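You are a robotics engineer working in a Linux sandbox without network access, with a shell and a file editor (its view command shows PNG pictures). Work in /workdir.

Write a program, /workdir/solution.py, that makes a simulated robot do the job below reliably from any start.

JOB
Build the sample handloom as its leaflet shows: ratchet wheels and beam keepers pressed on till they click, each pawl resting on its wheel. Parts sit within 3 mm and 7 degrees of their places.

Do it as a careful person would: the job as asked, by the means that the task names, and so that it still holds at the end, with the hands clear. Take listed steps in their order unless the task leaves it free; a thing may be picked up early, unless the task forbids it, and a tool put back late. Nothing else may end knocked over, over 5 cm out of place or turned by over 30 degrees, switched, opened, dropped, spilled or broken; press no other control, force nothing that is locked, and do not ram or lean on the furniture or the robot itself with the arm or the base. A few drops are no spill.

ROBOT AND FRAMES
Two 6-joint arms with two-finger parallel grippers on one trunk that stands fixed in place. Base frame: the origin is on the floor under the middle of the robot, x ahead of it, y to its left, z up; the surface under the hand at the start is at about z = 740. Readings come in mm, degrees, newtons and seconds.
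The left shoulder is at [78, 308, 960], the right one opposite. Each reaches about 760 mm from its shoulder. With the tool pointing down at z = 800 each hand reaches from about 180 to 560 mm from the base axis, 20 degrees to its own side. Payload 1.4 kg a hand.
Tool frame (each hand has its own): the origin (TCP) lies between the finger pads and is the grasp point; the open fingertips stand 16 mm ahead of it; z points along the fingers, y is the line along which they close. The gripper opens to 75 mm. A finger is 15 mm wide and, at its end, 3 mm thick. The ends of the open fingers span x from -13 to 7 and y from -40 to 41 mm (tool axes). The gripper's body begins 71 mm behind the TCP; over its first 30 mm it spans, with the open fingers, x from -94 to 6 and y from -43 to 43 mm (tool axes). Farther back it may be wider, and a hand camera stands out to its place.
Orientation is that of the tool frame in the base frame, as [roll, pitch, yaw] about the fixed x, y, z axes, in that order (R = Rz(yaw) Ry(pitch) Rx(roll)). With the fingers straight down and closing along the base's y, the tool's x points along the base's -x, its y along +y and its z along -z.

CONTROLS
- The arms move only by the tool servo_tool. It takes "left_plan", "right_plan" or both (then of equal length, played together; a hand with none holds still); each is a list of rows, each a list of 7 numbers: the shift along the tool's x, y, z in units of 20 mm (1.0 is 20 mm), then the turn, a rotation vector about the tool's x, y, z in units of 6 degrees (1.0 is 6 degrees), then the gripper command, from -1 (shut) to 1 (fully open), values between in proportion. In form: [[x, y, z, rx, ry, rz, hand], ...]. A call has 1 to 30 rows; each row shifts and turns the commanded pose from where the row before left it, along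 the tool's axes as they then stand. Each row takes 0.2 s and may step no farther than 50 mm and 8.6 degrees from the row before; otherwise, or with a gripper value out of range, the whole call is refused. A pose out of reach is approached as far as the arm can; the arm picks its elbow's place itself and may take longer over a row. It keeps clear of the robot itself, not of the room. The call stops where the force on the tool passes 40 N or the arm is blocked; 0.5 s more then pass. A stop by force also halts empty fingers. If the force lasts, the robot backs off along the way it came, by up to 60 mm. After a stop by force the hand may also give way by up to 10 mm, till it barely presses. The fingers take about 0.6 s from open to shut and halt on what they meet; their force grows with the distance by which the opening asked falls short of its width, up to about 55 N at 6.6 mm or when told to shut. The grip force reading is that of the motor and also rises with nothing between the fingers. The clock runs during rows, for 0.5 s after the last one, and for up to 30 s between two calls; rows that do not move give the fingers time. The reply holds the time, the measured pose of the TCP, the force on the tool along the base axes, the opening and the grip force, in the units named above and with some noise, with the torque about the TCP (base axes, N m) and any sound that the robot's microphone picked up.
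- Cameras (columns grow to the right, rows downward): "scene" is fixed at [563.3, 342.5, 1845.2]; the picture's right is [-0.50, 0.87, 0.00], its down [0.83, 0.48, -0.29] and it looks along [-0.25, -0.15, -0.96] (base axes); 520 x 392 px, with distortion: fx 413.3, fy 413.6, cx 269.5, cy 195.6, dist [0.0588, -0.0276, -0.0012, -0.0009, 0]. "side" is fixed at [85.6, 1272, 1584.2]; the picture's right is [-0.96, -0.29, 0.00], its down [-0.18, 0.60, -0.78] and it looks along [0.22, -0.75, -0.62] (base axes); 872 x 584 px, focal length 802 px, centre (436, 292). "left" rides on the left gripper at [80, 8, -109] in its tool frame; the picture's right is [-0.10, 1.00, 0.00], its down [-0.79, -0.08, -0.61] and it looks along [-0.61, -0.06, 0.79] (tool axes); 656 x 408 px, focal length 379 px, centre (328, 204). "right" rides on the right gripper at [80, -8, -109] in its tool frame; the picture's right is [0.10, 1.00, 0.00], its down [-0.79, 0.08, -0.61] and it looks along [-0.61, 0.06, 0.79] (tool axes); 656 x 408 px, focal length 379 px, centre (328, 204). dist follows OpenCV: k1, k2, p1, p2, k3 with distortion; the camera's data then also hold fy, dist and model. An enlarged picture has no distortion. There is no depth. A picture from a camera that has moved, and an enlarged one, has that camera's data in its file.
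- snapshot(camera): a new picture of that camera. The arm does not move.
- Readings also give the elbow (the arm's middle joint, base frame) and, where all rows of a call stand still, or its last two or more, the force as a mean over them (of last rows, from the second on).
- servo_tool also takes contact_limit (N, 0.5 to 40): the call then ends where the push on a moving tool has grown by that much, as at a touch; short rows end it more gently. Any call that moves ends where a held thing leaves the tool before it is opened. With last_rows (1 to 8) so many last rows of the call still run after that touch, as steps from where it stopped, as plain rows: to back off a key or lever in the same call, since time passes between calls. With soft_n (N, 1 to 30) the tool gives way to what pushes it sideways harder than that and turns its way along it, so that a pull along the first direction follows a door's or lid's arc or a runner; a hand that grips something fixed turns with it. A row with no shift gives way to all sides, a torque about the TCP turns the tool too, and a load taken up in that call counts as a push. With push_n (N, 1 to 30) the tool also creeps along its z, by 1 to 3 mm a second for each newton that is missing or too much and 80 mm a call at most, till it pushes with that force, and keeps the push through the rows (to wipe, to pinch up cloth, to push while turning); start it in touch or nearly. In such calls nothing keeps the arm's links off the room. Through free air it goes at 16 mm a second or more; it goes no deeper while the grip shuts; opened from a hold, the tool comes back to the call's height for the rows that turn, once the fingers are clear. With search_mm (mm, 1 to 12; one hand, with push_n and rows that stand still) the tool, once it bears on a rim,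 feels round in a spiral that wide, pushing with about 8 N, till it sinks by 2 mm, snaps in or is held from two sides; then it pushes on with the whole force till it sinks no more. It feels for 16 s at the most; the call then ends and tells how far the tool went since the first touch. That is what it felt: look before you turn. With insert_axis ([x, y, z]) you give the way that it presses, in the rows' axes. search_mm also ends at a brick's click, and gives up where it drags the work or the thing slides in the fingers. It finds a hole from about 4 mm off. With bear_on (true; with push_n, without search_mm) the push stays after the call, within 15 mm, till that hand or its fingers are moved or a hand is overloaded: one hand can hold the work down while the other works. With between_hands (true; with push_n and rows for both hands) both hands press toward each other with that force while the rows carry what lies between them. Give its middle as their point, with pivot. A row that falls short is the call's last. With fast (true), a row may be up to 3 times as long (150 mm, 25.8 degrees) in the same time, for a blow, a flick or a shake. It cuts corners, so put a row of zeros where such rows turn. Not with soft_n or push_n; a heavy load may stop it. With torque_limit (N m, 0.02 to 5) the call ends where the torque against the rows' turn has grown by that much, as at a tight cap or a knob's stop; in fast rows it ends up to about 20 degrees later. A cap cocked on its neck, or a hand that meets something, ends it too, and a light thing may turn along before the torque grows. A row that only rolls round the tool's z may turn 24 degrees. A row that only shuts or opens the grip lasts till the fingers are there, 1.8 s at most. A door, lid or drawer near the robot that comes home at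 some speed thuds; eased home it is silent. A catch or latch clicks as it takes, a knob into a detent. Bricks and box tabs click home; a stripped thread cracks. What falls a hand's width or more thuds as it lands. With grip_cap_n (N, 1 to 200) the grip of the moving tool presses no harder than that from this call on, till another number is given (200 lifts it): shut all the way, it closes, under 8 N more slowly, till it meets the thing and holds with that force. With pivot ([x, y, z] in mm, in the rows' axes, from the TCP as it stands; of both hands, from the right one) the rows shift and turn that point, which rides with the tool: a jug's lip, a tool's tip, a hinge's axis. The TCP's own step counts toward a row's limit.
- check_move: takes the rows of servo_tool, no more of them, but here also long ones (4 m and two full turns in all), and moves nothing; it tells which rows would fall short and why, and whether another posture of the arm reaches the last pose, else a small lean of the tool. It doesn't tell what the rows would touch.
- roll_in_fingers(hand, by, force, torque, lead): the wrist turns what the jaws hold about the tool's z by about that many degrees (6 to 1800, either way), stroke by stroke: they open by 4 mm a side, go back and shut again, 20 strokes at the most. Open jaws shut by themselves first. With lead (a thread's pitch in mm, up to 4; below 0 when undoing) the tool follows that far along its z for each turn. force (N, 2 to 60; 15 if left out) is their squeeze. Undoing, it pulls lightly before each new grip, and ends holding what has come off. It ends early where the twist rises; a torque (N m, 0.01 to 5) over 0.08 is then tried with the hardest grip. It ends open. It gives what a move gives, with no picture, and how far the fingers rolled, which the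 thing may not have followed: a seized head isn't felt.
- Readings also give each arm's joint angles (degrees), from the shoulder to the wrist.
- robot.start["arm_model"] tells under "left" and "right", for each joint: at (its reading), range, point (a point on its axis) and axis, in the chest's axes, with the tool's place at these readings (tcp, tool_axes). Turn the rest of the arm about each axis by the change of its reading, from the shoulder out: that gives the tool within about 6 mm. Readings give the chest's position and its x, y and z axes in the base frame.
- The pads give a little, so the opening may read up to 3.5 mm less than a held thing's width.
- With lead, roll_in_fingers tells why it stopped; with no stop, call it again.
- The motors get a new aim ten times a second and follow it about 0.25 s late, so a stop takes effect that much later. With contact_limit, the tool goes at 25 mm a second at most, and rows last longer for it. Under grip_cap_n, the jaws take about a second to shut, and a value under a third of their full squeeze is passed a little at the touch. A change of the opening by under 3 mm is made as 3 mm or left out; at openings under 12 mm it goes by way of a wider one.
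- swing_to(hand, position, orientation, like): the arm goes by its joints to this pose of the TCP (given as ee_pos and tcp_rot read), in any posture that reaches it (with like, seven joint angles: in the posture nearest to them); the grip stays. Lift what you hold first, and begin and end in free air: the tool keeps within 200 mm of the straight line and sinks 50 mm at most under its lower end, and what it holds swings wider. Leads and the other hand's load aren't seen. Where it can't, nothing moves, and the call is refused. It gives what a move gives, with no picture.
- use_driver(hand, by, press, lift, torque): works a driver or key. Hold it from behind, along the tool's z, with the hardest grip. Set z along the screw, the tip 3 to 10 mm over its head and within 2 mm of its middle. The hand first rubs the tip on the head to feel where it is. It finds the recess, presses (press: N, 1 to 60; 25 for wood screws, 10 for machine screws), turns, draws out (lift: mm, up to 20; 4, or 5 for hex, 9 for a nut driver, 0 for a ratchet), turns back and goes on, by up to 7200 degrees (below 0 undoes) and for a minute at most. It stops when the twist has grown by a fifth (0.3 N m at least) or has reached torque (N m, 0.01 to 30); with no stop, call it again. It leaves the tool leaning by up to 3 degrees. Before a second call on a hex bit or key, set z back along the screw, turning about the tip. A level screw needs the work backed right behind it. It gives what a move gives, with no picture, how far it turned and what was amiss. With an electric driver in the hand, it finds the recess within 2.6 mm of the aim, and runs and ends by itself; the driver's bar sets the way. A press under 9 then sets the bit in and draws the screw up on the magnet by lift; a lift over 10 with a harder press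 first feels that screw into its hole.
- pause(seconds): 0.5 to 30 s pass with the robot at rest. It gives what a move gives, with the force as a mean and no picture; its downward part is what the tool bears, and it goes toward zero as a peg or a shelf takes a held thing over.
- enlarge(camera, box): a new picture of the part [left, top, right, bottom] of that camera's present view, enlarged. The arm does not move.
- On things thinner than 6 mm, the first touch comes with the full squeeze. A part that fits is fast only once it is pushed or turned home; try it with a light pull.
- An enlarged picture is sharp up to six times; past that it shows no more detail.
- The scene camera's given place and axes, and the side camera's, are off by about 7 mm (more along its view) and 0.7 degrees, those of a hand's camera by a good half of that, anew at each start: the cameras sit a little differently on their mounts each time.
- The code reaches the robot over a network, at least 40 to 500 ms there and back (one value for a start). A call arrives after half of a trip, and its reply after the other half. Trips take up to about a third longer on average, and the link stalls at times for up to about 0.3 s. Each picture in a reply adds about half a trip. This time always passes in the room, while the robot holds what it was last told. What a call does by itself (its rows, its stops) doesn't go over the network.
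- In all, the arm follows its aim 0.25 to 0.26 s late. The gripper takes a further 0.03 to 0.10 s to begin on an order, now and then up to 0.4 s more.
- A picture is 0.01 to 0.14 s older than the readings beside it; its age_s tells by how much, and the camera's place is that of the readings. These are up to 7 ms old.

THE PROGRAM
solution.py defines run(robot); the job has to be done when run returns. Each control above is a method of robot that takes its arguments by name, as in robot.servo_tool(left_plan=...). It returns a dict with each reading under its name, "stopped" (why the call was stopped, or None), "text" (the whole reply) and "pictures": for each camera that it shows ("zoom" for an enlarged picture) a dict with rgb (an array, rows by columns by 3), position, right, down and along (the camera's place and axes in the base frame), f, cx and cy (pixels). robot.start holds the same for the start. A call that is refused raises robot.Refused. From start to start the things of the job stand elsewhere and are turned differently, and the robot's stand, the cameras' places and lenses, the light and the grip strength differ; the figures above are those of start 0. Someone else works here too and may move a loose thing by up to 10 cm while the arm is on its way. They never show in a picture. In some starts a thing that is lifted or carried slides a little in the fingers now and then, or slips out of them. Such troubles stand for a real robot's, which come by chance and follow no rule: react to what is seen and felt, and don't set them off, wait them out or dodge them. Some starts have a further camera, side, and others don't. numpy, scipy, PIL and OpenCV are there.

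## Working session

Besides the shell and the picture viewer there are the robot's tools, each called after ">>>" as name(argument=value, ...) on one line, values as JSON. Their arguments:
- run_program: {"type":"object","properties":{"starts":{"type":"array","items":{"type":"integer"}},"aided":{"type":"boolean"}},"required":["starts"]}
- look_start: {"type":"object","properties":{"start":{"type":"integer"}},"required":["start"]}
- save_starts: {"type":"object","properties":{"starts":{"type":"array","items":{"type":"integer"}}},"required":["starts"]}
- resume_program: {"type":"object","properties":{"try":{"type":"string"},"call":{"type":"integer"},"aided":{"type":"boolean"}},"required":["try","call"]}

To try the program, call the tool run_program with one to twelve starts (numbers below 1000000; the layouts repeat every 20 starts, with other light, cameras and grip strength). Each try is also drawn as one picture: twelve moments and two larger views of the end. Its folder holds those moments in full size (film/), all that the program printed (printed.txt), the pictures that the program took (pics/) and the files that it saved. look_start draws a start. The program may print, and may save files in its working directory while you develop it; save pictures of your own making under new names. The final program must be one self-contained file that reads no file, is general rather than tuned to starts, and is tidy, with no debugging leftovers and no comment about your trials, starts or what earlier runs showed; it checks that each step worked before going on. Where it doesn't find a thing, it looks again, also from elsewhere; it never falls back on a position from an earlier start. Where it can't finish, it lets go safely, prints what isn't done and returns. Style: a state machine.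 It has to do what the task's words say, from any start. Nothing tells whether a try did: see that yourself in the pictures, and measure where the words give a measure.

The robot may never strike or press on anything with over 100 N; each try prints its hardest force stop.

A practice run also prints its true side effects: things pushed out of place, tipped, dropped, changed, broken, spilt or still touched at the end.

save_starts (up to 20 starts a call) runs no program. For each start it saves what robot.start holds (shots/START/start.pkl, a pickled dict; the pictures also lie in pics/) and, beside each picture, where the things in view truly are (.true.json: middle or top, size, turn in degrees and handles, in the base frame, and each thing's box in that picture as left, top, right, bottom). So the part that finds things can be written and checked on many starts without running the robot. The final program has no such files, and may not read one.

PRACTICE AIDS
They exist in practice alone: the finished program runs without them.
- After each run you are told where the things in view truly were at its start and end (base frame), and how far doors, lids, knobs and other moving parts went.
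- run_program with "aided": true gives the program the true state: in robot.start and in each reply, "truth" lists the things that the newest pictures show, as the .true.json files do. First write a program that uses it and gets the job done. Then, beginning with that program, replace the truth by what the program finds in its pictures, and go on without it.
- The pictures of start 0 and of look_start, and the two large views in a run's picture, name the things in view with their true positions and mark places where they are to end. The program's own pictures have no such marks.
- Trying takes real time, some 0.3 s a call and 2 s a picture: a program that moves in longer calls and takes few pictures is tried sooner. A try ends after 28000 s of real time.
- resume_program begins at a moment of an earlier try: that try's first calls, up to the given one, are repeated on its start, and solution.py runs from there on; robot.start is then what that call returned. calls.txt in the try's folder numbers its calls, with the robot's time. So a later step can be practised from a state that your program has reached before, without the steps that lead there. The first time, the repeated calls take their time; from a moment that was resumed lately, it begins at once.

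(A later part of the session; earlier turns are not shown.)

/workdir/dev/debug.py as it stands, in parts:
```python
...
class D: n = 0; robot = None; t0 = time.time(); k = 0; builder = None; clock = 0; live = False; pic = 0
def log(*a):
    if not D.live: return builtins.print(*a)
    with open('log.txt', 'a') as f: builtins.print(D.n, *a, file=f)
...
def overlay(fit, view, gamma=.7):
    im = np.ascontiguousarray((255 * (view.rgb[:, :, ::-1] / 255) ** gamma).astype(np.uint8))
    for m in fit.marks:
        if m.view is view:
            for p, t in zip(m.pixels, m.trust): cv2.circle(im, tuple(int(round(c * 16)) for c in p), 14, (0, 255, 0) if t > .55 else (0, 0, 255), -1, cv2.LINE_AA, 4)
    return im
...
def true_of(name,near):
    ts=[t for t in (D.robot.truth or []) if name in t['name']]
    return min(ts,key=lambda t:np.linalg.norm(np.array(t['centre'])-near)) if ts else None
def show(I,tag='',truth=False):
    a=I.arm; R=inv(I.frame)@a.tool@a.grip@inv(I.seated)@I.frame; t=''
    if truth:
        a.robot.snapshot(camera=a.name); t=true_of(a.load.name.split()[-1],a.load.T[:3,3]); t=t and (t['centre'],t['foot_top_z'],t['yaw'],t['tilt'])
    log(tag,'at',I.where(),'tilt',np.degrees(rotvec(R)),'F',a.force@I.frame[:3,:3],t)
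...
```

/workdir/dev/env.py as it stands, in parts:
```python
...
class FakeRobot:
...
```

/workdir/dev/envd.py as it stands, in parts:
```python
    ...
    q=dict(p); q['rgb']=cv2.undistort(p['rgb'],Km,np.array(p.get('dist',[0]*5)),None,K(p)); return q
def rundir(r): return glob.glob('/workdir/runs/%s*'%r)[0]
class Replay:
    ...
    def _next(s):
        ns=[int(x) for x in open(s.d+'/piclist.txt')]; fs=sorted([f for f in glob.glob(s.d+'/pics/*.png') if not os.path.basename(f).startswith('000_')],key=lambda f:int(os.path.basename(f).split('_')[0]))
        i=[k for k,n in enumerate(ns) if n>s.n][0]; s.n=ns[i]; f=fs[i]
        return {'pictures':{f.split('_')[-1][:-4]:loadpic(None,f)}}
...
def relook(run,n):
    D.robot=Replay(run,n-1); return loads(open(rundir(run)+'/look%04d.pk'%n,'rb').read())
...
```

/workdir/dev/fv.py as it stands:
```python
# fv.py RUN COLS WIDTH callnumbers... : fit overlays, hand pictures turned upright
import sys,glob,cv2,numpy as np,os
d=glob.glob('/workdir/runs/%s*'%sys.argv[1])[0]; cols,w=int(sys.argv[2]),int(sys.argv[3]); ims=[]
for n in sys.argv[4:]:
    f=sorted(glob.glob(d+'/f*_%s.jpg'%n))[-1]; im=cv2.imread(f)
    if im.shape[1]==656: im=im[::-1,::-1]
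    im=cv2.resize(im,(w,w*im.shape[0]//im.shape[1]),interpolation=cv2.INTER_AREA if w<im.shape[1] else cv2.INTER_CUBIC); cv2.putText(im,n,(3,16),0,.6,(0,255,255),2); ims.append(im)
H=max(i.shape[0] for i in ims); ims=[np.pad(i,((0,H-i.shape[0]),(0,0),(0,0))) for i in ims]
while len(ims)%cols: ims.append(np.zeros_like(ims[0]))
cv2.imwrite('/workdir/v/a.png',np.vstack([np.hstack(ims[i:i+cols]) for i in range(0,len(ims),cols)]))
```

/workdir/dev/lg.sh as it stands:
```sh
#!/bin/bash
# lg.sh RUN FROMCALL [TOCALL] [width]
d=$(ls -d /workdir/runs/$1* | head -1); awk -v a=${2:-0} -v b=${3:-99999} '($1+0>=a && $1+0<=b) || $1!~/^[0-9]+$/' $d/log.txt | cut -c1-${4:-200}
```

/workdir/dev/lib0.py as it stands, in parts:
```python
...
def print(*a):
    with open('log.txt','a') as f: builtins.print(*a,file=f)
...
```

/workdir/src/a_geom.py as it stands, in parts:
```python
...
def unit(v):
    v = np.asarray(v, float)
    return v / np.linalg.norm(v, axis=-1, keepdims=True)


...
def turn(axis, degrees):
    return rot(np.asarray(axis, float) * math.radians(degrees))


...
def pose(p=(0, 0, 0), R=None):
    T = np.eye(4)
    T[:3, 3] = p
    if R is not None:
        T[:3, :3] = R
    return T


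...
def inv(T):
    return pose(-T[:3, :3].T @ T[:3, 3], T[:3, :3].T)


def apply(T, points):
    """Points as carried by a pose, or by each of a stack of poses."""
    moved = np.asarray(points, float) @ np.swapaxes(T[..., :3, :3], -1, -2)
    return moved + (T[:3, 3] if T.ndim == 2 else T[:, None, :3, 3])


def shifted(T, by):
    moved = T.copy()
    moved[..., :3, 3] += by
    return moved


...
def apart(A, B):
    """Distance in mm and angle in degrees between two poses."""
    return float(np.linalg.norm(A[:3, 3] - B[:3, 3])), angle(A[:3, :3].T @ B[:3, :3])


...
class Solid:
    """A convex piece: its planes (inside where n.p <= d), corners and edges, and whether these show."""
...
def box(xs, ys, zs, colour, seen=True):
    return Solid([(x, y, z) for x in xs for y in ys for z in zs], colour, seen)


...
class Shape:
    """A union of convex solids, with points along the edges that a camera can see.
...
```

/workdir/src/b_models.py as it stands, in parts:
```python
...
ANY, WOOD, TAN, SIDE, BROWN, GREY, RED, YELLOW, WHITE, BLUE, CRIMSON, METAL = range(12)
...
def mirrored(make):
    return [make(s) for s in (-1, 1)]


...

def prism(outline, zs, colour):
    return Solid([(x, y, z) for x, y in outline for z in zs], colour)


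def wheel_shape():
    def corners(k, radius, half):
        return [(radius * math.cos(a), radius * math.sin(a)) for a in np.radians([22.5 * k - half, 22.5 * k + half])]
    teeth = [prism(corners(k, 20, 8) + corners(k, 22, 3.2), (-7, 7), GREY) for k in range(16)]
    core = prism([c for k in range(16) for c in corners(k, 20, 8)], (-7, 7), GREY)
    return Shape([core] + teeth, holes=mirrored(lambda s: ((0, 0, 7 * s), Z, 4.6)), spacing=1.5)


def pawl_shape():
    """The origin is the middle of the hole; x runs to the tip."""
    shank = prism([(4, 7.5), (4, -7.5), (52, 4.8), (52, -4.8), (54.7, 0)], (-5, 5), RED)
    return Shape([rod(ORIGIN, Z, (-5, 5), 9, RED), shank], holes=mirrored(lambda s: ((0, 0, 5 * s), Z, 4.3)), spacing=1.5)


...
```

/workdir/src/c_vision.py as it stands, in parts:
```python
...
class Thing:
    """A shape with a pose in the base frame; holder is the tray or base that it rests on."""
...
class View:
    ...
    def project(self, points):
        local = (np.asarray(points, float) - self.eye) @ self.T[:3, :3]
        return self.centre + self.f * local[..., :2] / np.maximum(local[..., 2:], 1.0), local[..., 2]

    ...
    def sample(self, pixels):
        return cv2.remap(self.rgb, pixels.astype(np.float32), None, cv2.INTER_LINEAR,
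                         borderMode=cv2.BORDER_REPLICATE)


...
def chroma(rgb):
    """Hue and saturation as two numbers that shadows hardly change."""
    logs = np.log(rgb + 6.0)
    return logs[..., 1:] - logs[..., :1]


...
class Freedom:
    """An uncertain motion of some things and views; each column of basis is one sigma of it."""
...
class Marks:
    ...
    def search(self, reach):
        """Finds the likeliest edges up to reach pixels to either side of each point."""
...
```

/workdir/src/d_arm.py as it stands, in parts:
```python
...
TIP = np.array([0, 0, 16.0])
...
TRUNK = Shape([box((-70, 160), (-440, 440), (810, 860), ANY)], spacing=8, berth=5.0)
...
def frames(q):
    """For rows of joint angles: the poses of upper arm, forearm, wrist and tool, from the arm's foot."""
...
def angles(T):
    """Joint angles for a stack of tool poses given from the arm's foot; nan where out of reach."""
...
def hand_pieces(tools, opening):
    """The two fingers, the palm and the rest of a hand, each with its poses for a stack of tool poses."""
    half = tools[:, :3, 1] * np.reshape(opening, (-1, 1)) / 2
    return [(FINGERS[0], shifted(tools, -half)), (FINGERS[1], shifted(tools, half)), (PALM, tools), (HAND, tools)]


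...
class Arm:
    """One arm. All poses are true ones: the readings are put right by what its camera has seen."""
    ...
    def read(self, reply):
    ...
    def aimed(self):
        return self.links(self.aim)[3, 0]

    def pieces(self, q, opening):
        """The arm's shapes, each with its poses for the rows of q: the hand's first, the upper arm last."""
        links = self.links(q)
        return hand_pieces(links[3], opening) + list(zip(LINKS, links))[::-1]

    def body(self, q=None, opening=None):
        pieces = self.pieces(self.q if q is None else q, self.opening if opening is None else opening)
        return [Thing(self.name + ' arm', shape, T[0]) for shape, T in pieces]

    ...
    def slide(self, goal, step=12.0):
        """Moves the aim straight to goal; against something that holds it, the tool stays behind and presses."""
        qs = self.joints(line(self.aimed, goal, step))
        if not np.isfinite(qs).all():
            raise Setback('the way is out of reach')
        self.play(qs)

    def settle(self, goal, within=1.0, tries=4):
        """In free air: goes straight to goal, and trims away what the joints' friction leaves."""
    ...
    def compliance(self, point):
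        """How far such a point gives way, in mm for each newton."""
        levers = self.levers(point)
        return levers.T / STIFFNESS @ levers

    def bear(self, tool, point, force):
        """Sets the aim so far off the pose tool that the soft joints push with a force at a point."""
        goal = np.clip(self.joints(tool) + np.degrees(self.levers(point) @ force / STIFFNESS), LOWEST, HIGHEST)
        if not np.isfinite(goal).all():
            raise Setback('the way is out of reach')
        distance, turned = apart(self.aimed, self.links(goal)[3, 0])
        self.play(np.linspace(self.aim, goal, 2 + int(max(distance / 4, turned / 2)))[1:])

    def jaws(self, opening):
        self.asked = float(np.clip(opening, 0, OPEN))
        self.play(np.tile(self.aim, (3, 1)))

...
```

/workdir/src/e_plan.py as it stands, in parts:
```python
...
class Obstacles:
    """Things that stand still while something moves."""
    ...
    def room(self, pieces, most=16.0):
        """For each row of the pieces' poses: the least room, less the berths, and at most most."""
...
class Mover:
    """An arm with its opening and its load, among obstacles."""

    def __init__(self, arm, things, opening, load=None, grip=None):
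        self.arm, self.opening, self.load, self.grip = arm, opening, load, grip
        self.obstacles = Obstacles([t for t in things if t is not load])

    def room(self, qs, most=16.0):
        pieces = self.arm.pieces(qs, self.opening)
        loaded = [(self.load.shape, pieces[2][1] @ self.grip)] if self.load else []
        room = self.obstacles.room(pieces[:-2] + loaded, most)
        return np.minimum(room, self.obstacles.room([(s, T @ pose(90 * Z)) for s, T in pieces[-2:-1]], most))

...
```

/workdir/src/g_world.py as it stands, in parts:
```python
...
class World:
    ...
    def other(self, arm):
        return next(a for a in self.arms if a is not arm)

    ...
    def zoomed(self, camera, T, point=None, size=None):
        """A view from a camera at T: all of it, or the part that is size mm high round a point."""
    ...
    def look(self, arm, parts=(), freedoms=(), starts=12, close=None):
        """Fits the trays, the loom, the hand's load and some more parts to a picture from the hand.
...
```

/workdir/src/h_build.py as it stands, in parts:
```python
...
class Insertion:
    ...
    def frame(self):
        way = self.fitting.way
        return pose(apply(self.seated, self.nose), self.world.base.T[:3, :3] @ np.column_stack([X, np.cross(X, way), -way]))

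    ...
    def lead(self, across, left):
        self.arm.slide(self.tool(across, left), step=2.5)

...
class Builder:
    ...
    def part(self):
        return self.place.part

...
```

```bash
cd /workdir && cat > dev/t.py <<'EOF'
exec(open('dev/env.py').read())
np.set_printoptions(precision=0,suppress=True,linewidth=200)
G=pickle.load(open('runs/021_start0/guard2.pk','rb')); R=FakeRobot(0); A={n:Arm(R,n) for n in('left','right')}
Obstacles.NEAR=90
rows=[]
for ql,Ts,t in G:
    m=re.search(r'\(row (\d+): ([^;]*); short by ([\d.]+)',t); a=A['right']
    if m and 'other' in m[2] and int(m[1])>4:
        k=int(m[1])-4; T=Ts[k]@pose(-float(m[3])*Z); hit=1
    elif not m: T=Ts[-1]; hit=0
    else: continue
    q=angles(T[None]); P=a.pieces(q,75); B=A['left'].body(ql,75)
    r=np.array([[Obstacles([b]).room([p],80.)[0]+p[0].berth+b.shape.berth for b in B[:6]] for p in P[:6]])
    g=[[0,1],[2],[3],[4,5]]
    rows.append([hit,*[min(r[np.ix_(g[i],g[j])].min(),r[np.ix_(g[j],g[i])].min()) for i in range(4) for j in range(i,4)]])
rows=np.array(rows); h=rows[rows[:,0]==1]; print('    ff fp fh fl pp ph pl hh hl ll')
print(h); f=rows[rows[:,0]==0]; print(f[np.argsort(f[:,1:].min(1))][:30])
import collections; print(collections.Counter((re.search(r'\(row (\d+): ([^;]*)',t) or [0,0,0])[1] for _,_,t in G))
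a=A['right']; tr=Obstacles([Thing('t',Shape([box((-70,160),(-440,440),(810,860),ANY)],spacing=8),pose())])
q=angles((inv(a.nominal)@pose((232.9,-228.5,809.7),Rotation.from_euler('xyz',[176.9,-.8,-71.8],degrees=True).as_matrix()))[None])
for op in (75,54): print([tr.room([p],80.)[0]+p[0].berth for p in a.pieces(q,op)[:5]])
EOF
python3 dev/t.py
```

```text
    ff fp fh fl pp ph pl hh hl ll
[[  1.   1.  10.  18.   3.  51.  53.  20.  92.  27.  39.]
 [  1.  -7. -12.  -2.  37.  -4.  11.  30.  30.  30.  -3.]
 [  1.  -2.  -4.  16.  -1.  46.  54.  20.  86.  40.  76.]
 [  1.  -0.  -8.  -9.  -0.  31.   9.  15.  23.  25.  32.]
 [  1.  -5.   2. -14.  15.  37.  17.  25.  40.  47.  44.]
 [  1.  -8. -13. -11.   1.  -8.  -0.   5.  26.   9.  32.]
 [  1.   8.   5.  -4.   1.  47.  34.  -1.  49.  16.  51.]
 [  1.  -8. -13. -23.  10. -12. -12.  19.   9.  24.  -5.]]
[[  0.  -8. -13. -24.   9. -11. -17.  19.  -6.  24.  11.]
 [  0.   1. -13. -21.  25. -13. -10.  18.   5.   4.   5.]
 [  0.  -8. -13. -17.  -3. -12. -12.   9.   1.  15.  21.]
 [  0.  -2. -13. -15.  44.   7.  -4.  64.  13.  30.  33.]
 [  0.  -8. -12. -15.  17. -12.  -7.  26.   8.  33.  16.]
 [  0.  -7. -13.  -8.  27. -13.   2.  43.  26.  42.  21.]
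 [  0.  -4. -13.  -6.  25. -11.   5.  32.  23.  29.   8.]
 [  0.  -8. -11.  -9.  32.  -3. -13.  34.   1.  34.   6.]
 [  0.  -7. -13.  -2.  22.  11.  22.  52.  48.  67.  36.]
 [  0.  -6. -13.  -7.  21.  -9.   4.  24.  29.  39.  38.]
 [  0.  -7. -12.   6.  30.   2.  10.  50.  33.  68.  28.]
 [  0.  -6. -12.   1.  21.  -4.  16.  32.  34.  46.  34.]
 [  0.  -7. -12.   0.  12.  -2.  18.  20.  36.  36.  14.]
 [  0.   1. -12.  14.  53.  12.  34.  61.  54.  68.  83.]
 [  0.  -8. -11.   7.  39.   4.  23.  55.  44.  48.  28.]
 [  0.  -2. -11.  13.  36.  14.  29.  50.  67.  67.  82.]
 [  0.  -7.   9.  -8.  34.  59.   5.  46.  19.  46.  63.]
 [  0.  -8.  -4.  16.  33.  13.  34.  39.  54.  47.  31.]
 [  0.  -5.  -8.  21.  51.  17.  33.  64.  58.  72.  58.]
 [  0.  -8.   7.  24.  57.  26.  42.  81.  63.  76.  56.]
 [  0.  -8.   0.  14.  45.   5.  16.  47.  35.  58.  80.]
 [  0.   1.  -7.  19.  49.  27.  35.  77.  59.  15.  61.]
 [  0.  -7.  -5.  12.  29.  11.  18.  41.   8.  14.  28.]
 [  0.  -7.  20.  32.  56.  45.  51.  58.  75.  87.  90.]
 [  0.  -7.   2.  13.  34.  36.  36.  65.  56.  82.  96.]
 [  0.  -6.  20.  34.  88.  36.  59.  90.  86.  36.  96.]
 [  0.  -6.  -0.  18.  36.  11.  26.  52.  49.  75.  96.]
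 [  0.  -5.  16.  42.  73.  67.  89.  91.  92.  94.  96.]
 [  0.  -4.  17.  36.  73.  46.  64.  91.  65.  90.  96.]
 [  0.  -4.  13.  20.  58.  51.  36.  62.  55.  71.  92.]]
Counter({0: 63, '4': 16, '3': 9, '13': 3, '29': 2, '11': 2, '20': 1, '9': 1, '26': 1, '6': 1, '27': 1})
[np.float64(66.00943358992996), np.float64(1.8466988315690287), np.float64(10.619077555374929), np.float64(35.16091320858436), np.float64(81.72385749944598)]
[np.float64(55.509433589929955), np.float64(4.817698929120866), np.float64(10.619077555374929), np.float64(35.16091320858436), np.float64(81.72385749944598)]
```

```bash
cd /workdir && python3 - <<'EOF'
s=open('src/e_plan.py').read()
s=s.replace('''    """An arm with its opening and its load, among obstacles."""

''','''    """An arm with its opening and its load, among obstacles. The robot itself guards its trunk by the readings."""

    GUARDED = Obstacles([Thing('trunk', TRUNK, pose())])

''')
s=s.replace('''        room = self.obstacles.room(pieces[:-2] + loaded, most)
''','''        read = hand_pieces(self.arm.nominal @ frames(np.asarray(qs))[3], self.opening)
        room = np.minimum(self.obstacles.room(pieces[:-2] + loaded, most), self.GUARDED.room(read, most + 3) - 3)
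''')
open('src/e_plan.py','w').write(s)
EOF
python3 dev/mk.py resume=019_start0:727_plan "stop=name=='release'"
```

```text
resume 019_start0 state0727_plan.pk
1890 lines
```

>>> resume_program(try="019_start0", call=727)

```text
start 0: the program ran to its end; ended at 887 s after 4 calls; force stops 0; side effects: none; picture: runs/022_start0/film.png
truly, at the start (base frame, mm): loom base middle [345.0, 172.0, 751.0], turned -89.0 degrees; pinned loom side middle [328.0, 560.0, 801.0], turned 3.0 degrees; cross rail middle [330.0, 512.0, 771.0], turned 3.0 degrees; cloth beam middle [358.0, -59.0, 772.0], turned -93.0 degrees; pawl middle [380.0, -223.0, 751.0], turned -3.0 degrees; heddle post middle [215.0, 397.0, 804.0], turned -87.0 degrees; plain loom side middle [325.0, 614.0, 801.0], turned 3.0 degrees; cross rail middle [333.0, 470.0, 771.0], turned 3.0 degrees; warp beam middle [355.0, -123.0, 772.0], turned -93.0 degrees; pawl middle [458.0, -227.0, 751.0], turned -3.0 degrees; heddle post middle [459.0, 411.0, 804.0], turned -87.0 degrees; heddle middle [335.0, 428.0, 794.0], turned 3.0 degrees; sample shuttle middle [352.0, -171.0, 755.0], turned -93.0 degrees; beam keeper middle [201.0, -278.0, 760.0], turned 171.0 degrees; beam keeper middle [312.0, -267.0, 764.0], turned -3.0 degrees; beam keeper middle [356.0, -289.0, 765.0], turned -3.0 degrees
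truly, at the end (base frame, mm): loom base middle [345.0, 172.0, 751.0], turned -89.0 degrees; pinned loom side middle [250.0, 171.0, 800.0], turned -89.0 degrees; cross rail middle [343.0, 301.0, 814.0], turned 1.0 degrees; cloth beam middle [344.0, 258.0, 803.0], turned -89.0 degrees; pawl middle [380.0, -223.0, 751.0], turned -3.0 degrees; heddle post middle [410.0, 173.0, 800.0], turned -89.0 degrees; plain loom side middle [430.0, 174.0, 800.0], turned -89.0 degrees; cross rail middle [348.0, 44.0, 814.0], turned 1.0 degrees; warp beam middle [349.0, 88.0, 803.0], turned -89.0 degrees; pawl middle [458.0, -227.0, 751.0], turned -3.0 degrees; heddle post middle [281.0, 171.0, 800.0], turned 91.0 degrees; heddle middle [335.0, 428.0, 794.0], turned 3.0 degrees; sample shuttle middle [352.0, -171.0, 755.0], turned -93.0 degrees; beam keeper middle [201.0, -278.0, 760.0], turned 171.0 degrees; beam keeper middle [312.0, -267.0, 764.0], turned -3.0 degrees; beam keeper middle [356.0, -289.0, 764.0], turned -3.0 degrees
e Setback(f'the {part.name} is not where it was')
<run_path>.Setback: the wheel is not where it was
```

```bash
cd /workdir && dev/lg.sh 022 0 9999 230 | head -70
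```

```text
727 == plan wheel clock 0 real 0
727 == spot wheel clock 0 real 1
731    fit 95 sc 66 cam [-3.4  0.1  2.7] 0.3 | wheel 0.30/164 [ 2.2 -0.6 -0.2] 2.9 | fittings tray 0.75/159 [1.9 0.1 0. ] 0.1 | base 1.00/20  | plain side 1.00/6  0.1s
731    SETBACK the wheel is not where it was
731 Traceback (most recent call last):
  File "solution.py", line 1864, in run
    else: b.run(getattr(b, name))
          ~~~~~^^^^^^^^^^^^^^^^^^
  File "solution.py", line 1609, in run
    state = state()
  File "solution.py", line 1846, in state
    try: return f(s, *a, **k)
                ~^^^^^^^^^^^^
  File "solution.py", line 1670, in spot
    raise Setback(f'the {part.name} is not where it was')
<run_path>.Setback: the wheel is not where it was

731 END clock 887 real 7
```

```bash
cd /workdir && cat > dev/t.py <<'EOF'
exec(open('dev/envd.py').read())
ims=[]
for run,n in(('020',731),('022',731)):
    w,a,k=relook(run,n); fit=w.look(*a,**k); v=fit.marks[0].view; part=a[1][0]
    c=v.project(part.T[:3,3])[0].astype(int); raw=np.ascontiguousarray((255*(v.rgb[:,:,::-1]/255)**.7).astype(np.uint8))
    for im in(raw,overlay(fit,v)):
        ims.append(cv2.resize(np.pad(im,((80,80),(80,80),(0,0)))[c[1]+10:c[1]+150,c[0]+10:c[0]+150][::-1,::-1],(420,420),interpolation=cv2.INTER_CUBIC))
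    for p in((0,12,7),(12,0,7)): print(v.sample(v.project(apply(part.T,[p]))[0][None])[0])
    e=unit(apply(inv(part.T),v.eye)*(1,1,0))
    for a_ in(-30,-15,0,15,30):
        px=v.sample(v.project(apply(part.T,[turn(Z,a_)@e*21]))[0][None])[0,0]; print(px,chroma(px).round(2).tolist())
cv2.imwrite('v/a.png',np.hstack(ims[:3]))
EOF
python3 dev/t.py
```

```text
Traceback (most recent call last):
  File "/workdir/dev/t.py", line 4, in <module>
    w,a,k=relook(run,n); fit=w.look(*a,**k); v=fit.marks[0].view; part=a[1][0]
                             ~~~~~~^^^^^^^^
  File "debug", line 71, in _look2
  File "/workdir/src/g_world.py", line 171, in look
    views = [View(self.robot.snapshot(camera=arm.name)['pictures'][arm.name], arm.tool @ arm.mount)]
                  ~~~~~~~~~~~~~~~~~~~~~~~~~~~~~~~~~~~~~~~~~~~~~~~~^^^^^^^^^^
KeyError: 'right'
```

View /workdir/v/a.png

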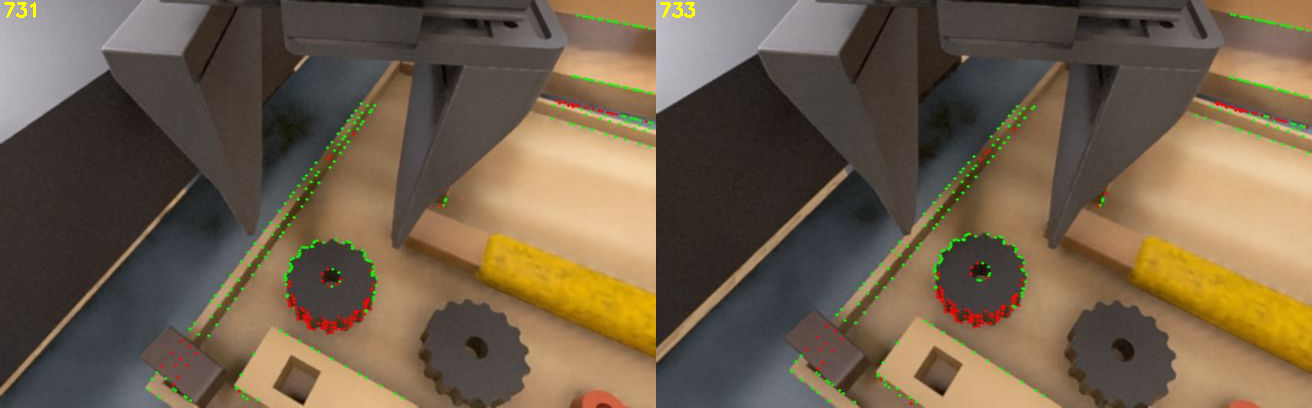

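```bash
cd /workdir && ls runs/022_start0/pics | tail -5; ls runs/022_start0/pics | wc -l; cat runs/022_start0/piclist.txt; sed -i 's/i=\[k for k,n in enumerate(ns) if n>s.n\]\[0\]; s.n=ns\[i\]; f=fs\[i\]/i=[k for k,n in enumerate(ns) if n>s.n][0]; s.n=ns[i]; f=fs[i-len(ns)]/' dev/envd.py; python3 dev/t.py
```

```text
783_zoom.json
783_zoom.png
787_right.json
787_right.png
4
731
   fit 1 sc 82 cam [-3.6  0.   1. ] 0.6 | wheel 0.36/163 [ 1.7 -0.2 -0.5] 3.1 | fittings tray 0.89/159 [1.5 0.7 0. ] 0.2 | base 0.63/46  | rail 1.00/18  0.2s
[[34.9 30.2 28.7]]
[[42.  35.9 34.6]]
[49.8 34.8 20.8] [-0.3100000023841858, -0.7300000190734863]
[36.4 22.7 11.6] [-0.38999998569488525, -0.8799999952316284]
[44.6 29.7 14.7] [-0.3499999940395355, -0.8899999856948853]
[40.2 26.8 15.3] [-0.3400000035762787, -0.7799999713897705]
[45.7 29.9 13.2] [-0.3700000047683716, -0.9900000095367432]
   fit 2 sc 66 cam [-3.4  0.1  2.7] 0.3 | wheel 0.30/164 [ 2.2 -0.6 -0.2] 2.9 | fittings tray 0.75/159 [1.9 0.1 0. ] 0.1 | base 1.00/20  | plain side 1.00/6  0.2s
[[41.1 36.  33. ]]
[[39.2 33.7 32.8]]
[59.6 39.7 23.3] [-0.36000001430511475, -0.8100000023841858]
[42.5 28.  16.2] [-0.36000001430511475, -0.7799999713897705]
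[44.5 30.  17.2] [-0.3400000035762787, -0.7799999713897705]
[42.2 27.9 15.9] [-0.3499999940395355, -0.7900000214576721]
[48.7 31.3 17.4] [-0.3799999952316284, -0.8500000238418579]
```

View /workdir/v/a.png

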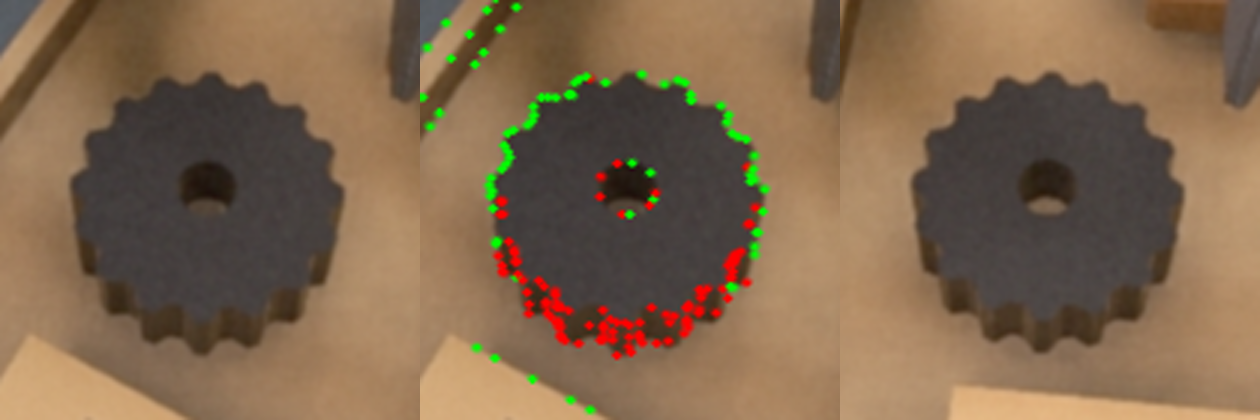

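```bash
cd /workdir && python3 - <<'EOF'
s=open('src/b_models.py').read()
a=s.index('def wheel_shape'); b=s.index('def pawl_shape')
s=s[:a]+'''def wheel_shape():
    """Its flanks mirror whatever is near, so only the toothed rims of its faces are looked for."""
    rim = [turn(Z, 22.5 * k + a) @ (r, 0, 0) for k in range(16) for a, r in ((-8, 20), (-2.5, 22), (2.5, 22), (8, 20))]
    body = Solid([turn(Z, 22.5 * k) @ (21, 0, z) for k in range(16) for z in (-6.9, 6.9)], METAL, seen=False)
    face = Solid([turn(Z, 45 * k) @ (16, 0, z) for k in range(8) for z in (-7, 7)], GREY, seen=False)
    lines = [(a + z * Z, b + z * Z) for a, b in zip(rim, rim[1:] + rim[:1]) for z in (-7, 7)]
    return Shape([body, face], mirrored(lambda s: ((0, 0, 7 * s), Z, 4.6)), lines, spacing=1.5)


'''+s[b:]
s=s.replace('''def prism(outline, zs, colour):
    return Solid([(x, y, z) for x, y in outline for z in zs], colour)


''','')
s=s.replace("shank = prism([(4, 7.5), (4, -7.5), (52, 4.8), (52, -4.8), (54.7, 0)], (-5, 5), RED)","shank = Solid([(x, s * y, z) for x, y in ((4, 7.5), (52, 4.8), (54.7, 0)) for s in (-1, 1) for z in (-5, 5)], RED)")
open('src/b_models.py','w').write(s)
EOF
python3 dev/t.py | grep fit
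```

```text
   fit 1 sc 98 cam [-3.7 -0.   0.8] 0.6 | wheel 0.86/133 [ 1.8 -0.3 -0.3] 3.1 | fittings tray 0.89/159 [1.6 0.7 0. ] 0.3 | base 0.64/47  | rail 1.00/18  0.1s
   fit 2 sc 85 cam [-3.7  0.   2.3] 0.3 | wheel 0.85/133 [ 2.3 -0.8  0. ] 3.1 | fittings tray 0.75/160 [2.  0.1 0. ] 0.1 | base 1.00/20  | plain side 1.00/6  0.1s
```

View /workdir/v/a.png

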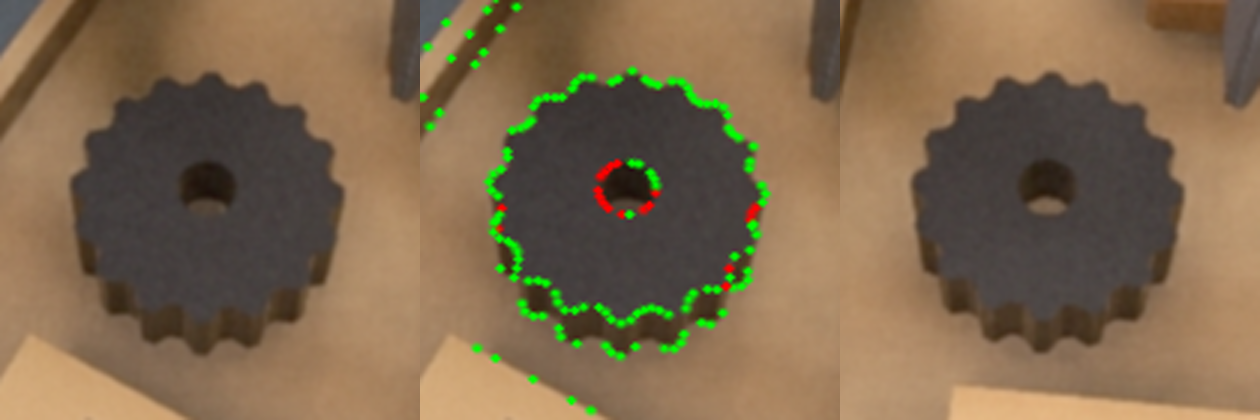

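```bash
cd /workdir && python3 dev/mk.py resume=019_start0:727_plan "stop=name=='release'"
```

```text
resume 019_start0 state0727_plan.pk
1887 lines
```

>>> resume_program(try="019_start0", call=727)

```text
start 0: the program ran to its end; ended at 954 s after 51 calls; force stops 0; side effects: sampler wheel0 is still touched; sampler side0 is still touched; picture: runs/023_start0/film.png
truly, at the start (base frame, mm): loom base middle [345.0, 172.0, 751.0], turned -89.0 degrees; pinned loom side middle [328.0, 560.0, 801.0], turned 3.0 degrees; cross rail middle [330.0, 512.0, 771.0], turned 3.0 degrees; cloth beam middle [358.0, -59.0, 772.0], turned -93.0 degrees; pawl middle [380.0, -223.0, 751.0], turned -3.0 degrees; heddle post middle [215.0, 397.0, 804.0], turned -87.0 degrees; plain loom side middle [325.0, 614.0, 801.0], turned 3.0 degrees; cross rail middle [333.0, 470.0, 771.0], turned 3.0 degrees; warp beam middle [355.0, -123.0, 772.0], turned -93.0 degrees; pawl middle [458.0, -227.0, 751.0], turned -3.0 degrees; heddle post middle [459.0, 411.0, 804.0], turned -87.0 degrees; heddle middle [335.0, 428.0, 794.0], turned 3.0 degrees; sample shuttle middle [352.0, -171.0, 755.0], turned -93.0 degrees; beam keeper middle [201.0, -278.0, 760.0], turned 171.0 degrees; beam keeper middle [312.0, -267.0, 764.0], turned -3.0 degrees; beam keeper middle [356.0, -289.0, 765.0], turned -3.0 degrees
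truly, at the end (base frame, mm): loom base middle [345.0, 172.0, 751.0], turned -89.0 degrees; pinned loom side middle [250.0, 171.0, 801.0], turned -89.0 degrees; cross rail middle [343.0, 301.0, 814.0], turned 1.0 degrees; cloth beam middle [346.0, 258.0, 804.0], turned -89.0 degrees; pawl middle [380.0, -223.0, 751.0], turned -3.0 degrees; heddle post middle [410.0, 173.0, 800.0], turned -89.0 degrees; plain loom side middle [430.0, 174.0, 800.0], turned -89.0 degrees; cross rail middle [348.0, 44.0, 814.0], turned 1.0 degrees; warp beam middle [349.0, 88.0, 803.0], turned -89.0 degrees; pawl middle [458.0, -227.0, 751.0], turned -3.0 degrees; heddle post middle [281.0, 171.0, 800.0], turned 91.0 degrees; heddle middle [335.0, 428.0, 794.0], turned 3.0 degrees; sample shuttle middle [352.0, -171.0, 755.0], turned -93.0 degrees; beam keeper middle [201.0, -278.0, 760.0], turned 171.0 degrees; beam keeper middle [312.0, -267.0, 764.0], turned -3.0 degrees; beam keeper middle [356.0, -289.0, 764.0], turned -3.0 degrees
```

```bash
cd /workdir && dev/lg.sh 023 0 9999 200 | head -90
```

```text
727 == plan wheel clock 0 real 0
727 == spot wheel clock 0 real 1
731    fit 95 sc 85 cam [-3.5 -0.1  2.2] 0.3 | wheel 0.84/134 [ 2.2 -0.7  0. ] 2.9 | fittings tray 0.76/160 [2.  0.2 0. ] 0.1 | base 0.95/19  | plain side 1.00/6  0.1s
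734    fit 96 sc 97 cam [-0.2  0.2  0.3] 0.2 | wheel 0.86/133 [ 0.4 -0.2  0.2] 0.4 | fittings tray 0.76/160 [0.3 0.1 0. ] 0.1 | base 0.94/33  | plain side 0.92/13  0.1s
734 == grasp wheel clock 888 real 7
743 == weigh wheel clock 898 real 14
744    fit 97 sc 106 cam [0.  0.8 0.6] 0.2 | fittings tray 0.85/140 [-0.1  0.   0. ] 0.1 | base 0.95/55 [ 0.1 -0.4  0. ] 0.0 | plain side 0.81/16  | wheel 0.89/150 [-0.1  1.  -0.8] 1.1 0.1s
744 == plan wheel clock 898 real 14
744 == offer wheel clock 898 real 15
746    fit 98 sc 149 cam [ 0.2 -2.6 -1.2] 0.6 | fittings tray 0.77/161 [-0.6  0.2  0. ] 0.2 | base 0.65/54 [0.3 2.1 0. ] 0.3 | plain side 0.30/132  | rail 0.87/97  | warp beam 0.26/86  | wheel 0.95/14
746 == spot wheel clock 904 real 22
749    fit 99 sc 33 cam [ 2.5  2.1 -1.5] 0.4 | wheel 0.99/96 [-0.2 -0.5  0.4] 1.8 0.0s
749 == grasp wheel clock 911 real 28
760 == weigh wheel clock 923 real 39
761    fit 100 sc 20 cam [0. 0. 0.] 0.0 | wheel 1.00/55 [-0.1 -0.1  0.8] 0.8 0.1s
761 == plan wheel clock 923 real 40
761 == carry wheel clock 923 real 40
764    fit 101 sc 180 cam [-2.6 -0.1  1.5] 0.7 | base 0.93/138 [ 0.8 -0.9  0. ] 0.2 | frame tray 0.93/57 [-0.2  1.8  0. ] 0.2 | pinned side 0.83/158  | rail 0.97/123  | cloth beam 0.79/128  | wheel 1.
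765 == insert wheel clock 942 real 61
770    fit 102 sc 442 cam [-0.1  0.3 -1. ] 0.5 | base 0.64/153 [-0.3  0.5  0. ] 0.3 | frame tray 0.83/216 [1.8 1.2 0. ] 0.4 | pinned side 0.84/465  | post 0.91/302  | rail 0.91/222  | cloth beam 0.65/
770     measure shift [-0.3 -0.2  0.4] at [-1.4  0.2 29.1] tilt [-12.1   0.1  -0.9] F [-0.4 -0.   2.5] 
771     hover [-1 -1] at [ 0.  2. 27.] tilt [-12.1  -0.   -0.1] F [ 0.4  0.7 -0.1] 
772       L at [ 0.1  2.9 22.1] tilt [-12.   -0.1  -0.1] F [ 0.9 -0.8  4. ] 
773       L at [ 0.1  3.3 19.1] tilt [-12.   -0.1  -0.1] F [0.5 1.  1.4] 
774       L at [ 0.1  3.7 16.4] tilt [-12.   -0.1  -0.1] F [ 0.6  0.4 -0.1] 
775       L at [-0.1  3.8 14.6] tilt [-12.2  -0.1  -0. ] F [ 1.2 -0.2  1. ] 
776       L at [ 0.1  2.3 13.3] tilt [-12.6  -0.1  -0.1] F [0.2 0.1 1.8] 
777       L at [-0.   2.5 12.1] tilt [-13.   -0.2  -0.1] F [ 0.8 -0.5  1.5] 
778       L at [0.  2.  1.5] tilt [-0.9 -0.4  0.1] F [-0.5 -0.3 -3.5] 
778     ATTEMPT wheel True
778 == release wheel clock 954 real 75
778 stopped on purpose
778 END clock 954 real 75
```

```bash
cd /workdir && ls runs/023_start0/*.jpg | xargs -n1 basename | tr '\n' ' '; python3 dev/fv.py 023 3 500 746 749 761 768 769 770
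```

```text
f0095_731.jpg f0096_734.jpg f0097_744.jpg f0098_746.jpg f0099_749.jpg f0100_761.jpg f0101_764.jpg f0102_768.jpg f0102_769.jpg f0102_770.jpg 
```

View /workdir/v/a.png

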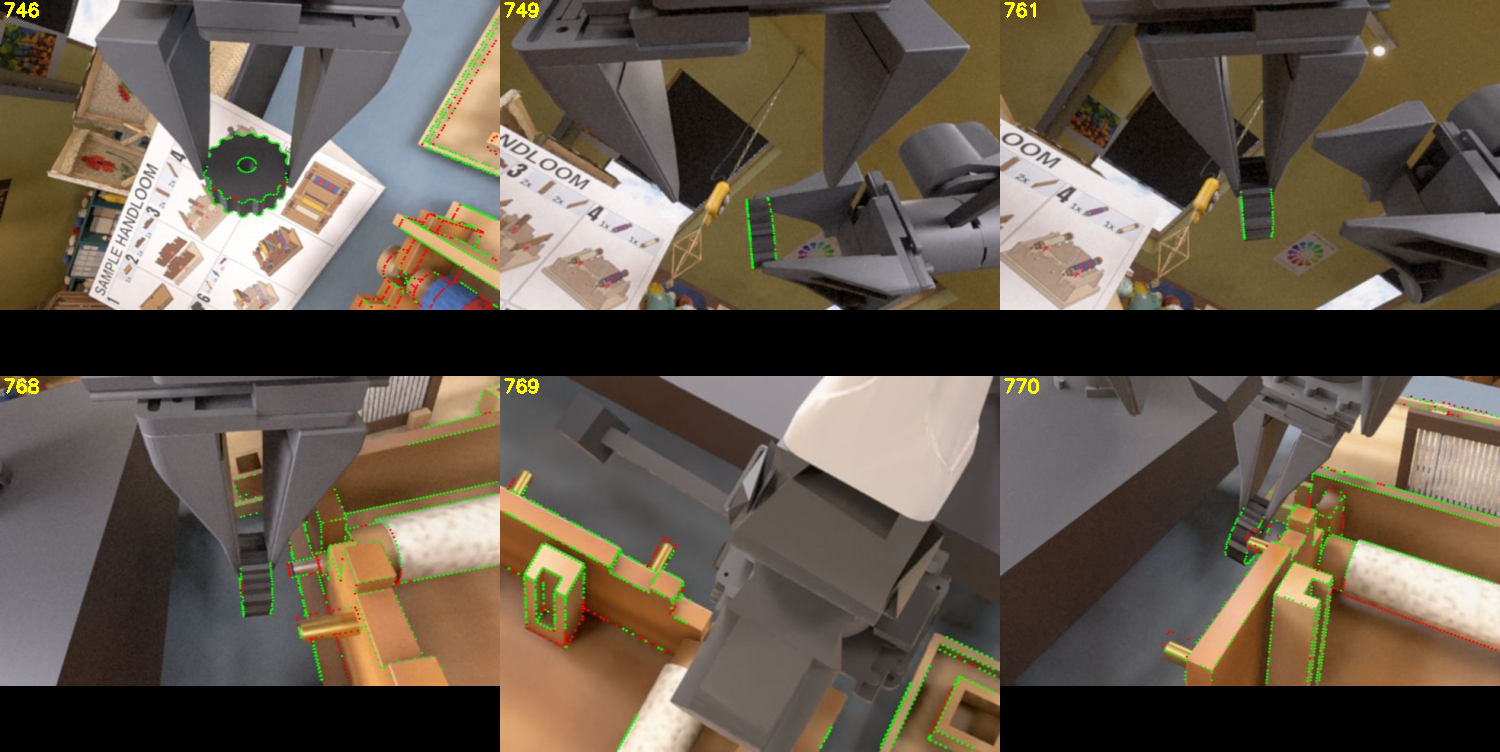

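```bash
cd /workdir && cat > dev/x4.py <<'EOF'
def see(I,tag):
    w=I.world; o=w.other(I.arm); p=apply(I.seated,(0,0,0))
    for a in (o,I.arm):
        v=w.zoomed(a.name,a.tool@a.mount,p,70); cv2.imwrite('z_%s_%s.jpg'%(tag,a.name),(255*(v.rgb[:,:,::-1]/255)**.7).astype(np.uint8))
    t=true_of('cloth',p); b=true_of('base',p); log(tag,t and t['centre'],b and b['centre'],[t for t in D.robot.truth if 'wheel' in t['name']])
def EXPERIMENT(b,name):
    I=b.insertion; a=I.arm; w=b.world; part=I.part
    see(I,'a')
    I.leaning[:]=False; I.lead((0,0),7); I.bear(0); show(I,'back')
    a.load=None; a.jaws(21); a.slide(a.aimed@pose(-35*Z),8); see(I,'b')
    part.T=shifted(I.seated,I.frame[:3,2]*6)
    fit=w.look(a,[part],[Freedom([part],part.T[:3,3],(1,1,3),2,I.frame[:3,:3])],24,close=part)
    F=I.frame; left=apply(inv(F),apply(part.T,I.nose))[2]; log('left',left)
    a.jaws(0)
    R0=I.tool((0,0),0)[:3,:3]; log(F[:3,:3].T@R0)
    R=turn(F[:3,0],float(os.environ.get('L',-15)))@R0
    if (R[:,2]@F[:3,2])>0: R=turn(F[:3,0],15)@R0
    def tool(l,h=4): return pose(apply(F,(0,h,14+2.3+l))-16*R[:,2],R)
    a.settle(shifted(tool(left+8),30*Z),2); a.settle(tool(left+6)); 
    def sh(tag):
        tip=apply(a.tool,TIP); log(tag,apply(inv(F),tip)-(0,0,16.3),'F',a.force@F[:3,:3],'off %.0f %.1f'%apart(a.tool,a.aimed),a.q)
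    sh('hover'); a.slide(tool(left-2),2); sh('touch')
    log('C',F[:3,:3].T@a.compliance(apply(a.tool,TIP))@F[:3,:3])
    for f in (1,2,3,4,5,6,7,8,9,10,11,12,14,16):
        l=apply(inv(F),apply(a.tool,TIP))[2]-16.3
        try: a.bear(tool(l),apply(a.tool,TIP),-f*F[:3,2])
        except Setback: break
        sh('f%d'%f)
        if a.clicked: break
    see(I,'c')
    a.slide(tool(l+8),3); a.slide(shifted(a.aimed,50*Z)); see(I,'d')
EOF
python3 dev/mk.py resume=023_start0:778_release exp=dev/x4.py
```

```text
resume 023_start0 state0778_release.pk
1919 lines
```

>>> resume_program(try="023_start0", call=778, aided=true)

```text
start 0: the program ran to its end; ended at 1000 s after 41 calls; force stops 0; side effects: none; picture: runs/024_start0/film.png
truly, at the start (base frame, mm): loom base middle [345.0, 172.0, 751.0], turned -89.0 degrees; pinned loom side middle [328.0, 560.0, 801.0], turned 3.0 degrees; cross rail middle [330.0, 512.0, 771.0], turned 3.0 degrees; cloth beam middle [358.0, -59.0, 772.0], turned -93.0 degrees; pawl middle [380.0, -223.0, 751.0], turned -3.0 degrees; heddle post middle [215.0, 397.0, 804.0], turned -87.0 degrees; plain loom side middle [325.0, 614.0, 801.0], turned 3.0 degrees; cross rail middle [333.0, 470.0, 771.0], turned 3.0 degrees; warp beam middle [355.0, -123.0, 772.0], turned -93.0 degrees; pawl middle [458.0, -227.0, 751.0], turned -3.0 degrees; heddle post middle [459.0, 411.0, 804.0], turned -87.0 degrees; heddle middle [335.0, 428.0, 794.0], turned 3.0 degrees; sample shuttle middle [352.0, -171.0, 755.0], turned -93.0 degrees; beam keeper middle [201.0, -278.0, 760.0], turned 171.0 degrees; beam keeper middle [312.0, -267.0, 764.0], turned -3.0 degrees; beam keeper middle [356.0, -289.0, 765.0], turned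 -3.0 degrees
truly, at the end (base frame, mm): loom base middle [395.0, 174.0, 751.0], turned -105.0 degrees; pinned loom side middle [304.0, 198.0, 800.0], turned -105.0 degrees; cross rail middle [429.0, 297.0, 814.0], turned -15.0 degrees; cloth beam middle [419.0, 256.0, 803.0], turned -105.0 degrees; pawl middle [380.0, -223.0, 751.0], turned -3.0 degrees; heddle post middle [457.0, 157.0, 800.0], turned -105.0 degrees; plain loom side middle [478.0, 152.0, 801.0], turned -105.0 degrees; cross rail middle [362.0, 51.0, 814.0], turned -15.0 degrees; warp beam middle [374.0, 92.0, 803.0], turned -105.0 degrees; pawl middle [458.0, -227.0, 751.0], turned -3.0 degrees; heddle post middle [333.0, 191.0, 800.0], turned 75.0 degrees; heddle middle [335.0, 428.0, 794.0], turned 3.0 degrees; sample shuttle middle [352.0, -171.0, 755.0], turned -93.0 degrees; beam keeper middle [201.0, -278.0, 760.0], turned 171.0 degrees; beam keeper middle [312.0, -267.0, 764.0], turned -3.0 degrees; beam keeper middle [356.0, -289.0, 764.0], turned -3.0 degrees
```

```bash
cd /workdir && dev/lg.sh 024 0 9999 260 | head -90; cat > dev/zv.py <<'EOF'
# zv.py RUN COLS WIDTH [glob] : montage of z_*.jpg
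import sys,glob,cv2,numpy as np,os
d=glob.glob('/workdir/runs/%s*'%sys.argv[1])[0]; cols,w=int(sys.argv[2]),int(sys.argv[3]); ims=[]
for f in sorted(glob.glob(d+'/z_%s.jpg'%(sys.argv[4] if len(sys.argv)>4 else '*'))):
    im=cv2.imread(f)
    if 'scene' not in f: im=im[::-1,::-1]
    im=cv2.resize(im,(w,w*im.shape[0]//im.shape[1]),interpolation=cv2.INTER_AREA); cv2.putText(im,os.path.basename(f)[2:-4],(3,16),0,.6,(0,255,255),2); ims.append(im)
H=max(i.shape[0] for i in ims); ims=[np.pad(i,((0,H-i.shape[0]),(0,0),(0,0))) for i in ims]
while len(ims)%cols: ims.append(np.zeros_like(ims[0]))
cv2.imwrite('/workdir/v/a.png',np.vstack([np.hstack(ims[i:i+cols]) for i in range(0,len(ims),cols)]))
EOF
python3 dev/zv.py 024 4 380
```

```text
780 a [346.0, 258.0, 804.0] [345.0, 172.0, 751.0] []
781       L at [ 1.1 -0.1  6.9] tilt [-0.  -0.1  0.2] F [-1.1 -0.3 -1.6] 
782       B0 at [ 1.  -0.2  6.9] tilt [-0.1 -0.1  0.2] F [-0.8  0.1 -0.9] 
782 back at [ 1.  -0.2  6.9] tilt [-0.1 -0.1  0.2] F [-0.8  0.1 -0.9] 
786 b [346.0, 258.0, 803.0] [345.0, 172.0, 751.0] []
789    fit 103 sc 524 cam [ 0.5  1.6 -0.8] 0.4 | wheel 0.70/116 [-3.4 -0.1 -0.4] 4.5 | base 0.73/135 [0.3 0.2 0. ] 0.0 | frame tray 0.89/292  | plain side 1.00/1  | pinned side 0.84/467  | post 0.86/301  | rail 0.95/360  | cloth beam 0.59/368  0.6s
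789 left 9.620777850201193
790 [[ 1. -0. -0.]
 [-0. -0. -1.]
 [ 0.  1. -0.]]
797 hover [ 0.2  3.7 16.5] F [ 1.  -0.2  1.1] off 1 0.3 [ -4.2 -30.9 166.1  32.2   4.7  96.9]
798 touch [0.  4.4 8.9] F [-0.9 -0.6  1.5] off 1 0.3 [ -4.  -28.1 164.8  30.7   4.8  96.6]
798 C [[ 3.8  0.9 -0. ]
 [ 0.9  1.8 -3. ]
 [-0.  -3.   7.5]]
799 f1 [0.3 6.7 3.7] F [1.3 0.2 1.6] off 2 0.6 [ -4.2 -28.5 164.8  29.9   5.   97.3]
800 f2 [ 0.9  6.9 -2.1] F [-0.7  0.8 -0.4] off 9 1.9 [ -4.3 -26.6 164.   28.6   5.1  97.4]
801 f3 [ 0.2  5.6 -3.4] F [-1.4  0.5  2.9] off 21 4.6 [ -4.2 -24.5 163.   28.6   5.2  97.2]
802 f4 [ 0.4  5.5 -4.2] F [-1.3  1.  -0.4] off 30 6.3 [ -4.1 -24.2 162.8  28.4   5.1  96.7]
803 f5 [-0.2  5.5 -5.3] F [0.9 0.6 8.3] off 37 7.9 [ -3.8 -23.8 162.6  28.3   5.   97. ]
804 f6 [-0.1  5.7 -5.7] F [-0.6  0.8  6.6] off 46 9.5 [ -4.1 -23.8 162.6  28.3   5.2  97. ]
805 f7 [-0.2  6.1 -6. ] F [ 2.2 -1.9  5.6] off 53 11.1 [ -3.6 -23.7 162.5  28.3   4.8  96.8]
806 f8 [-0.3  5.8 -6.5] F [-0.8  0.4  7.6] off 61 12.9 [ -3.7 -23.2 162.2  28.3   4.9  96.8]
807 f9 [-0.1  6.  -6.9] F [ 0.8 -3.8  8.4] off 69 14.8 [ -4.  -22.9 161.9  28.5   5.2  97.1]
808 f10 [-0.6  5.9 -7.3] F [ 1.2 -0.5  9. ] off 77 16.0 [ -3.7 -23.2 162.2  28.1   5.1  96.9]
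809 f11 [ -1.    7.1 -10.2] F [ 0.6 -0.   8. ] off 82 17.2 [ -3.7 -23.  161.9  27.8   5.2  96.8]
810 f12 [ -3.5   9.1 -17.6] F [ 0.7 -2.1 11.5] off 85 18.0 [ -3.1 -21.9 161.   27.    5.6  96.5]
811 f14 [ -8.8  12.9 -34.7] F [-1.9  3.3 11. ] off 91 18.9 [ -3.1 -20.2 159.6  24.4   7.5  96.8]
812 f16 [  -7.4   66.4 -132.3] F [-1.2 -1.9 -0.8] off 16 3.7 [ -2.2 -15.7 153.1   8.3   7.4  98.4]
814 c [419.0, 256.0, 803.0] [395.0, 174.0, 751.0] []
819 d [419.0, 256.0, 803.0] [395.0, 174.0, 751.0] []
819 END clock 1000 real 49
```

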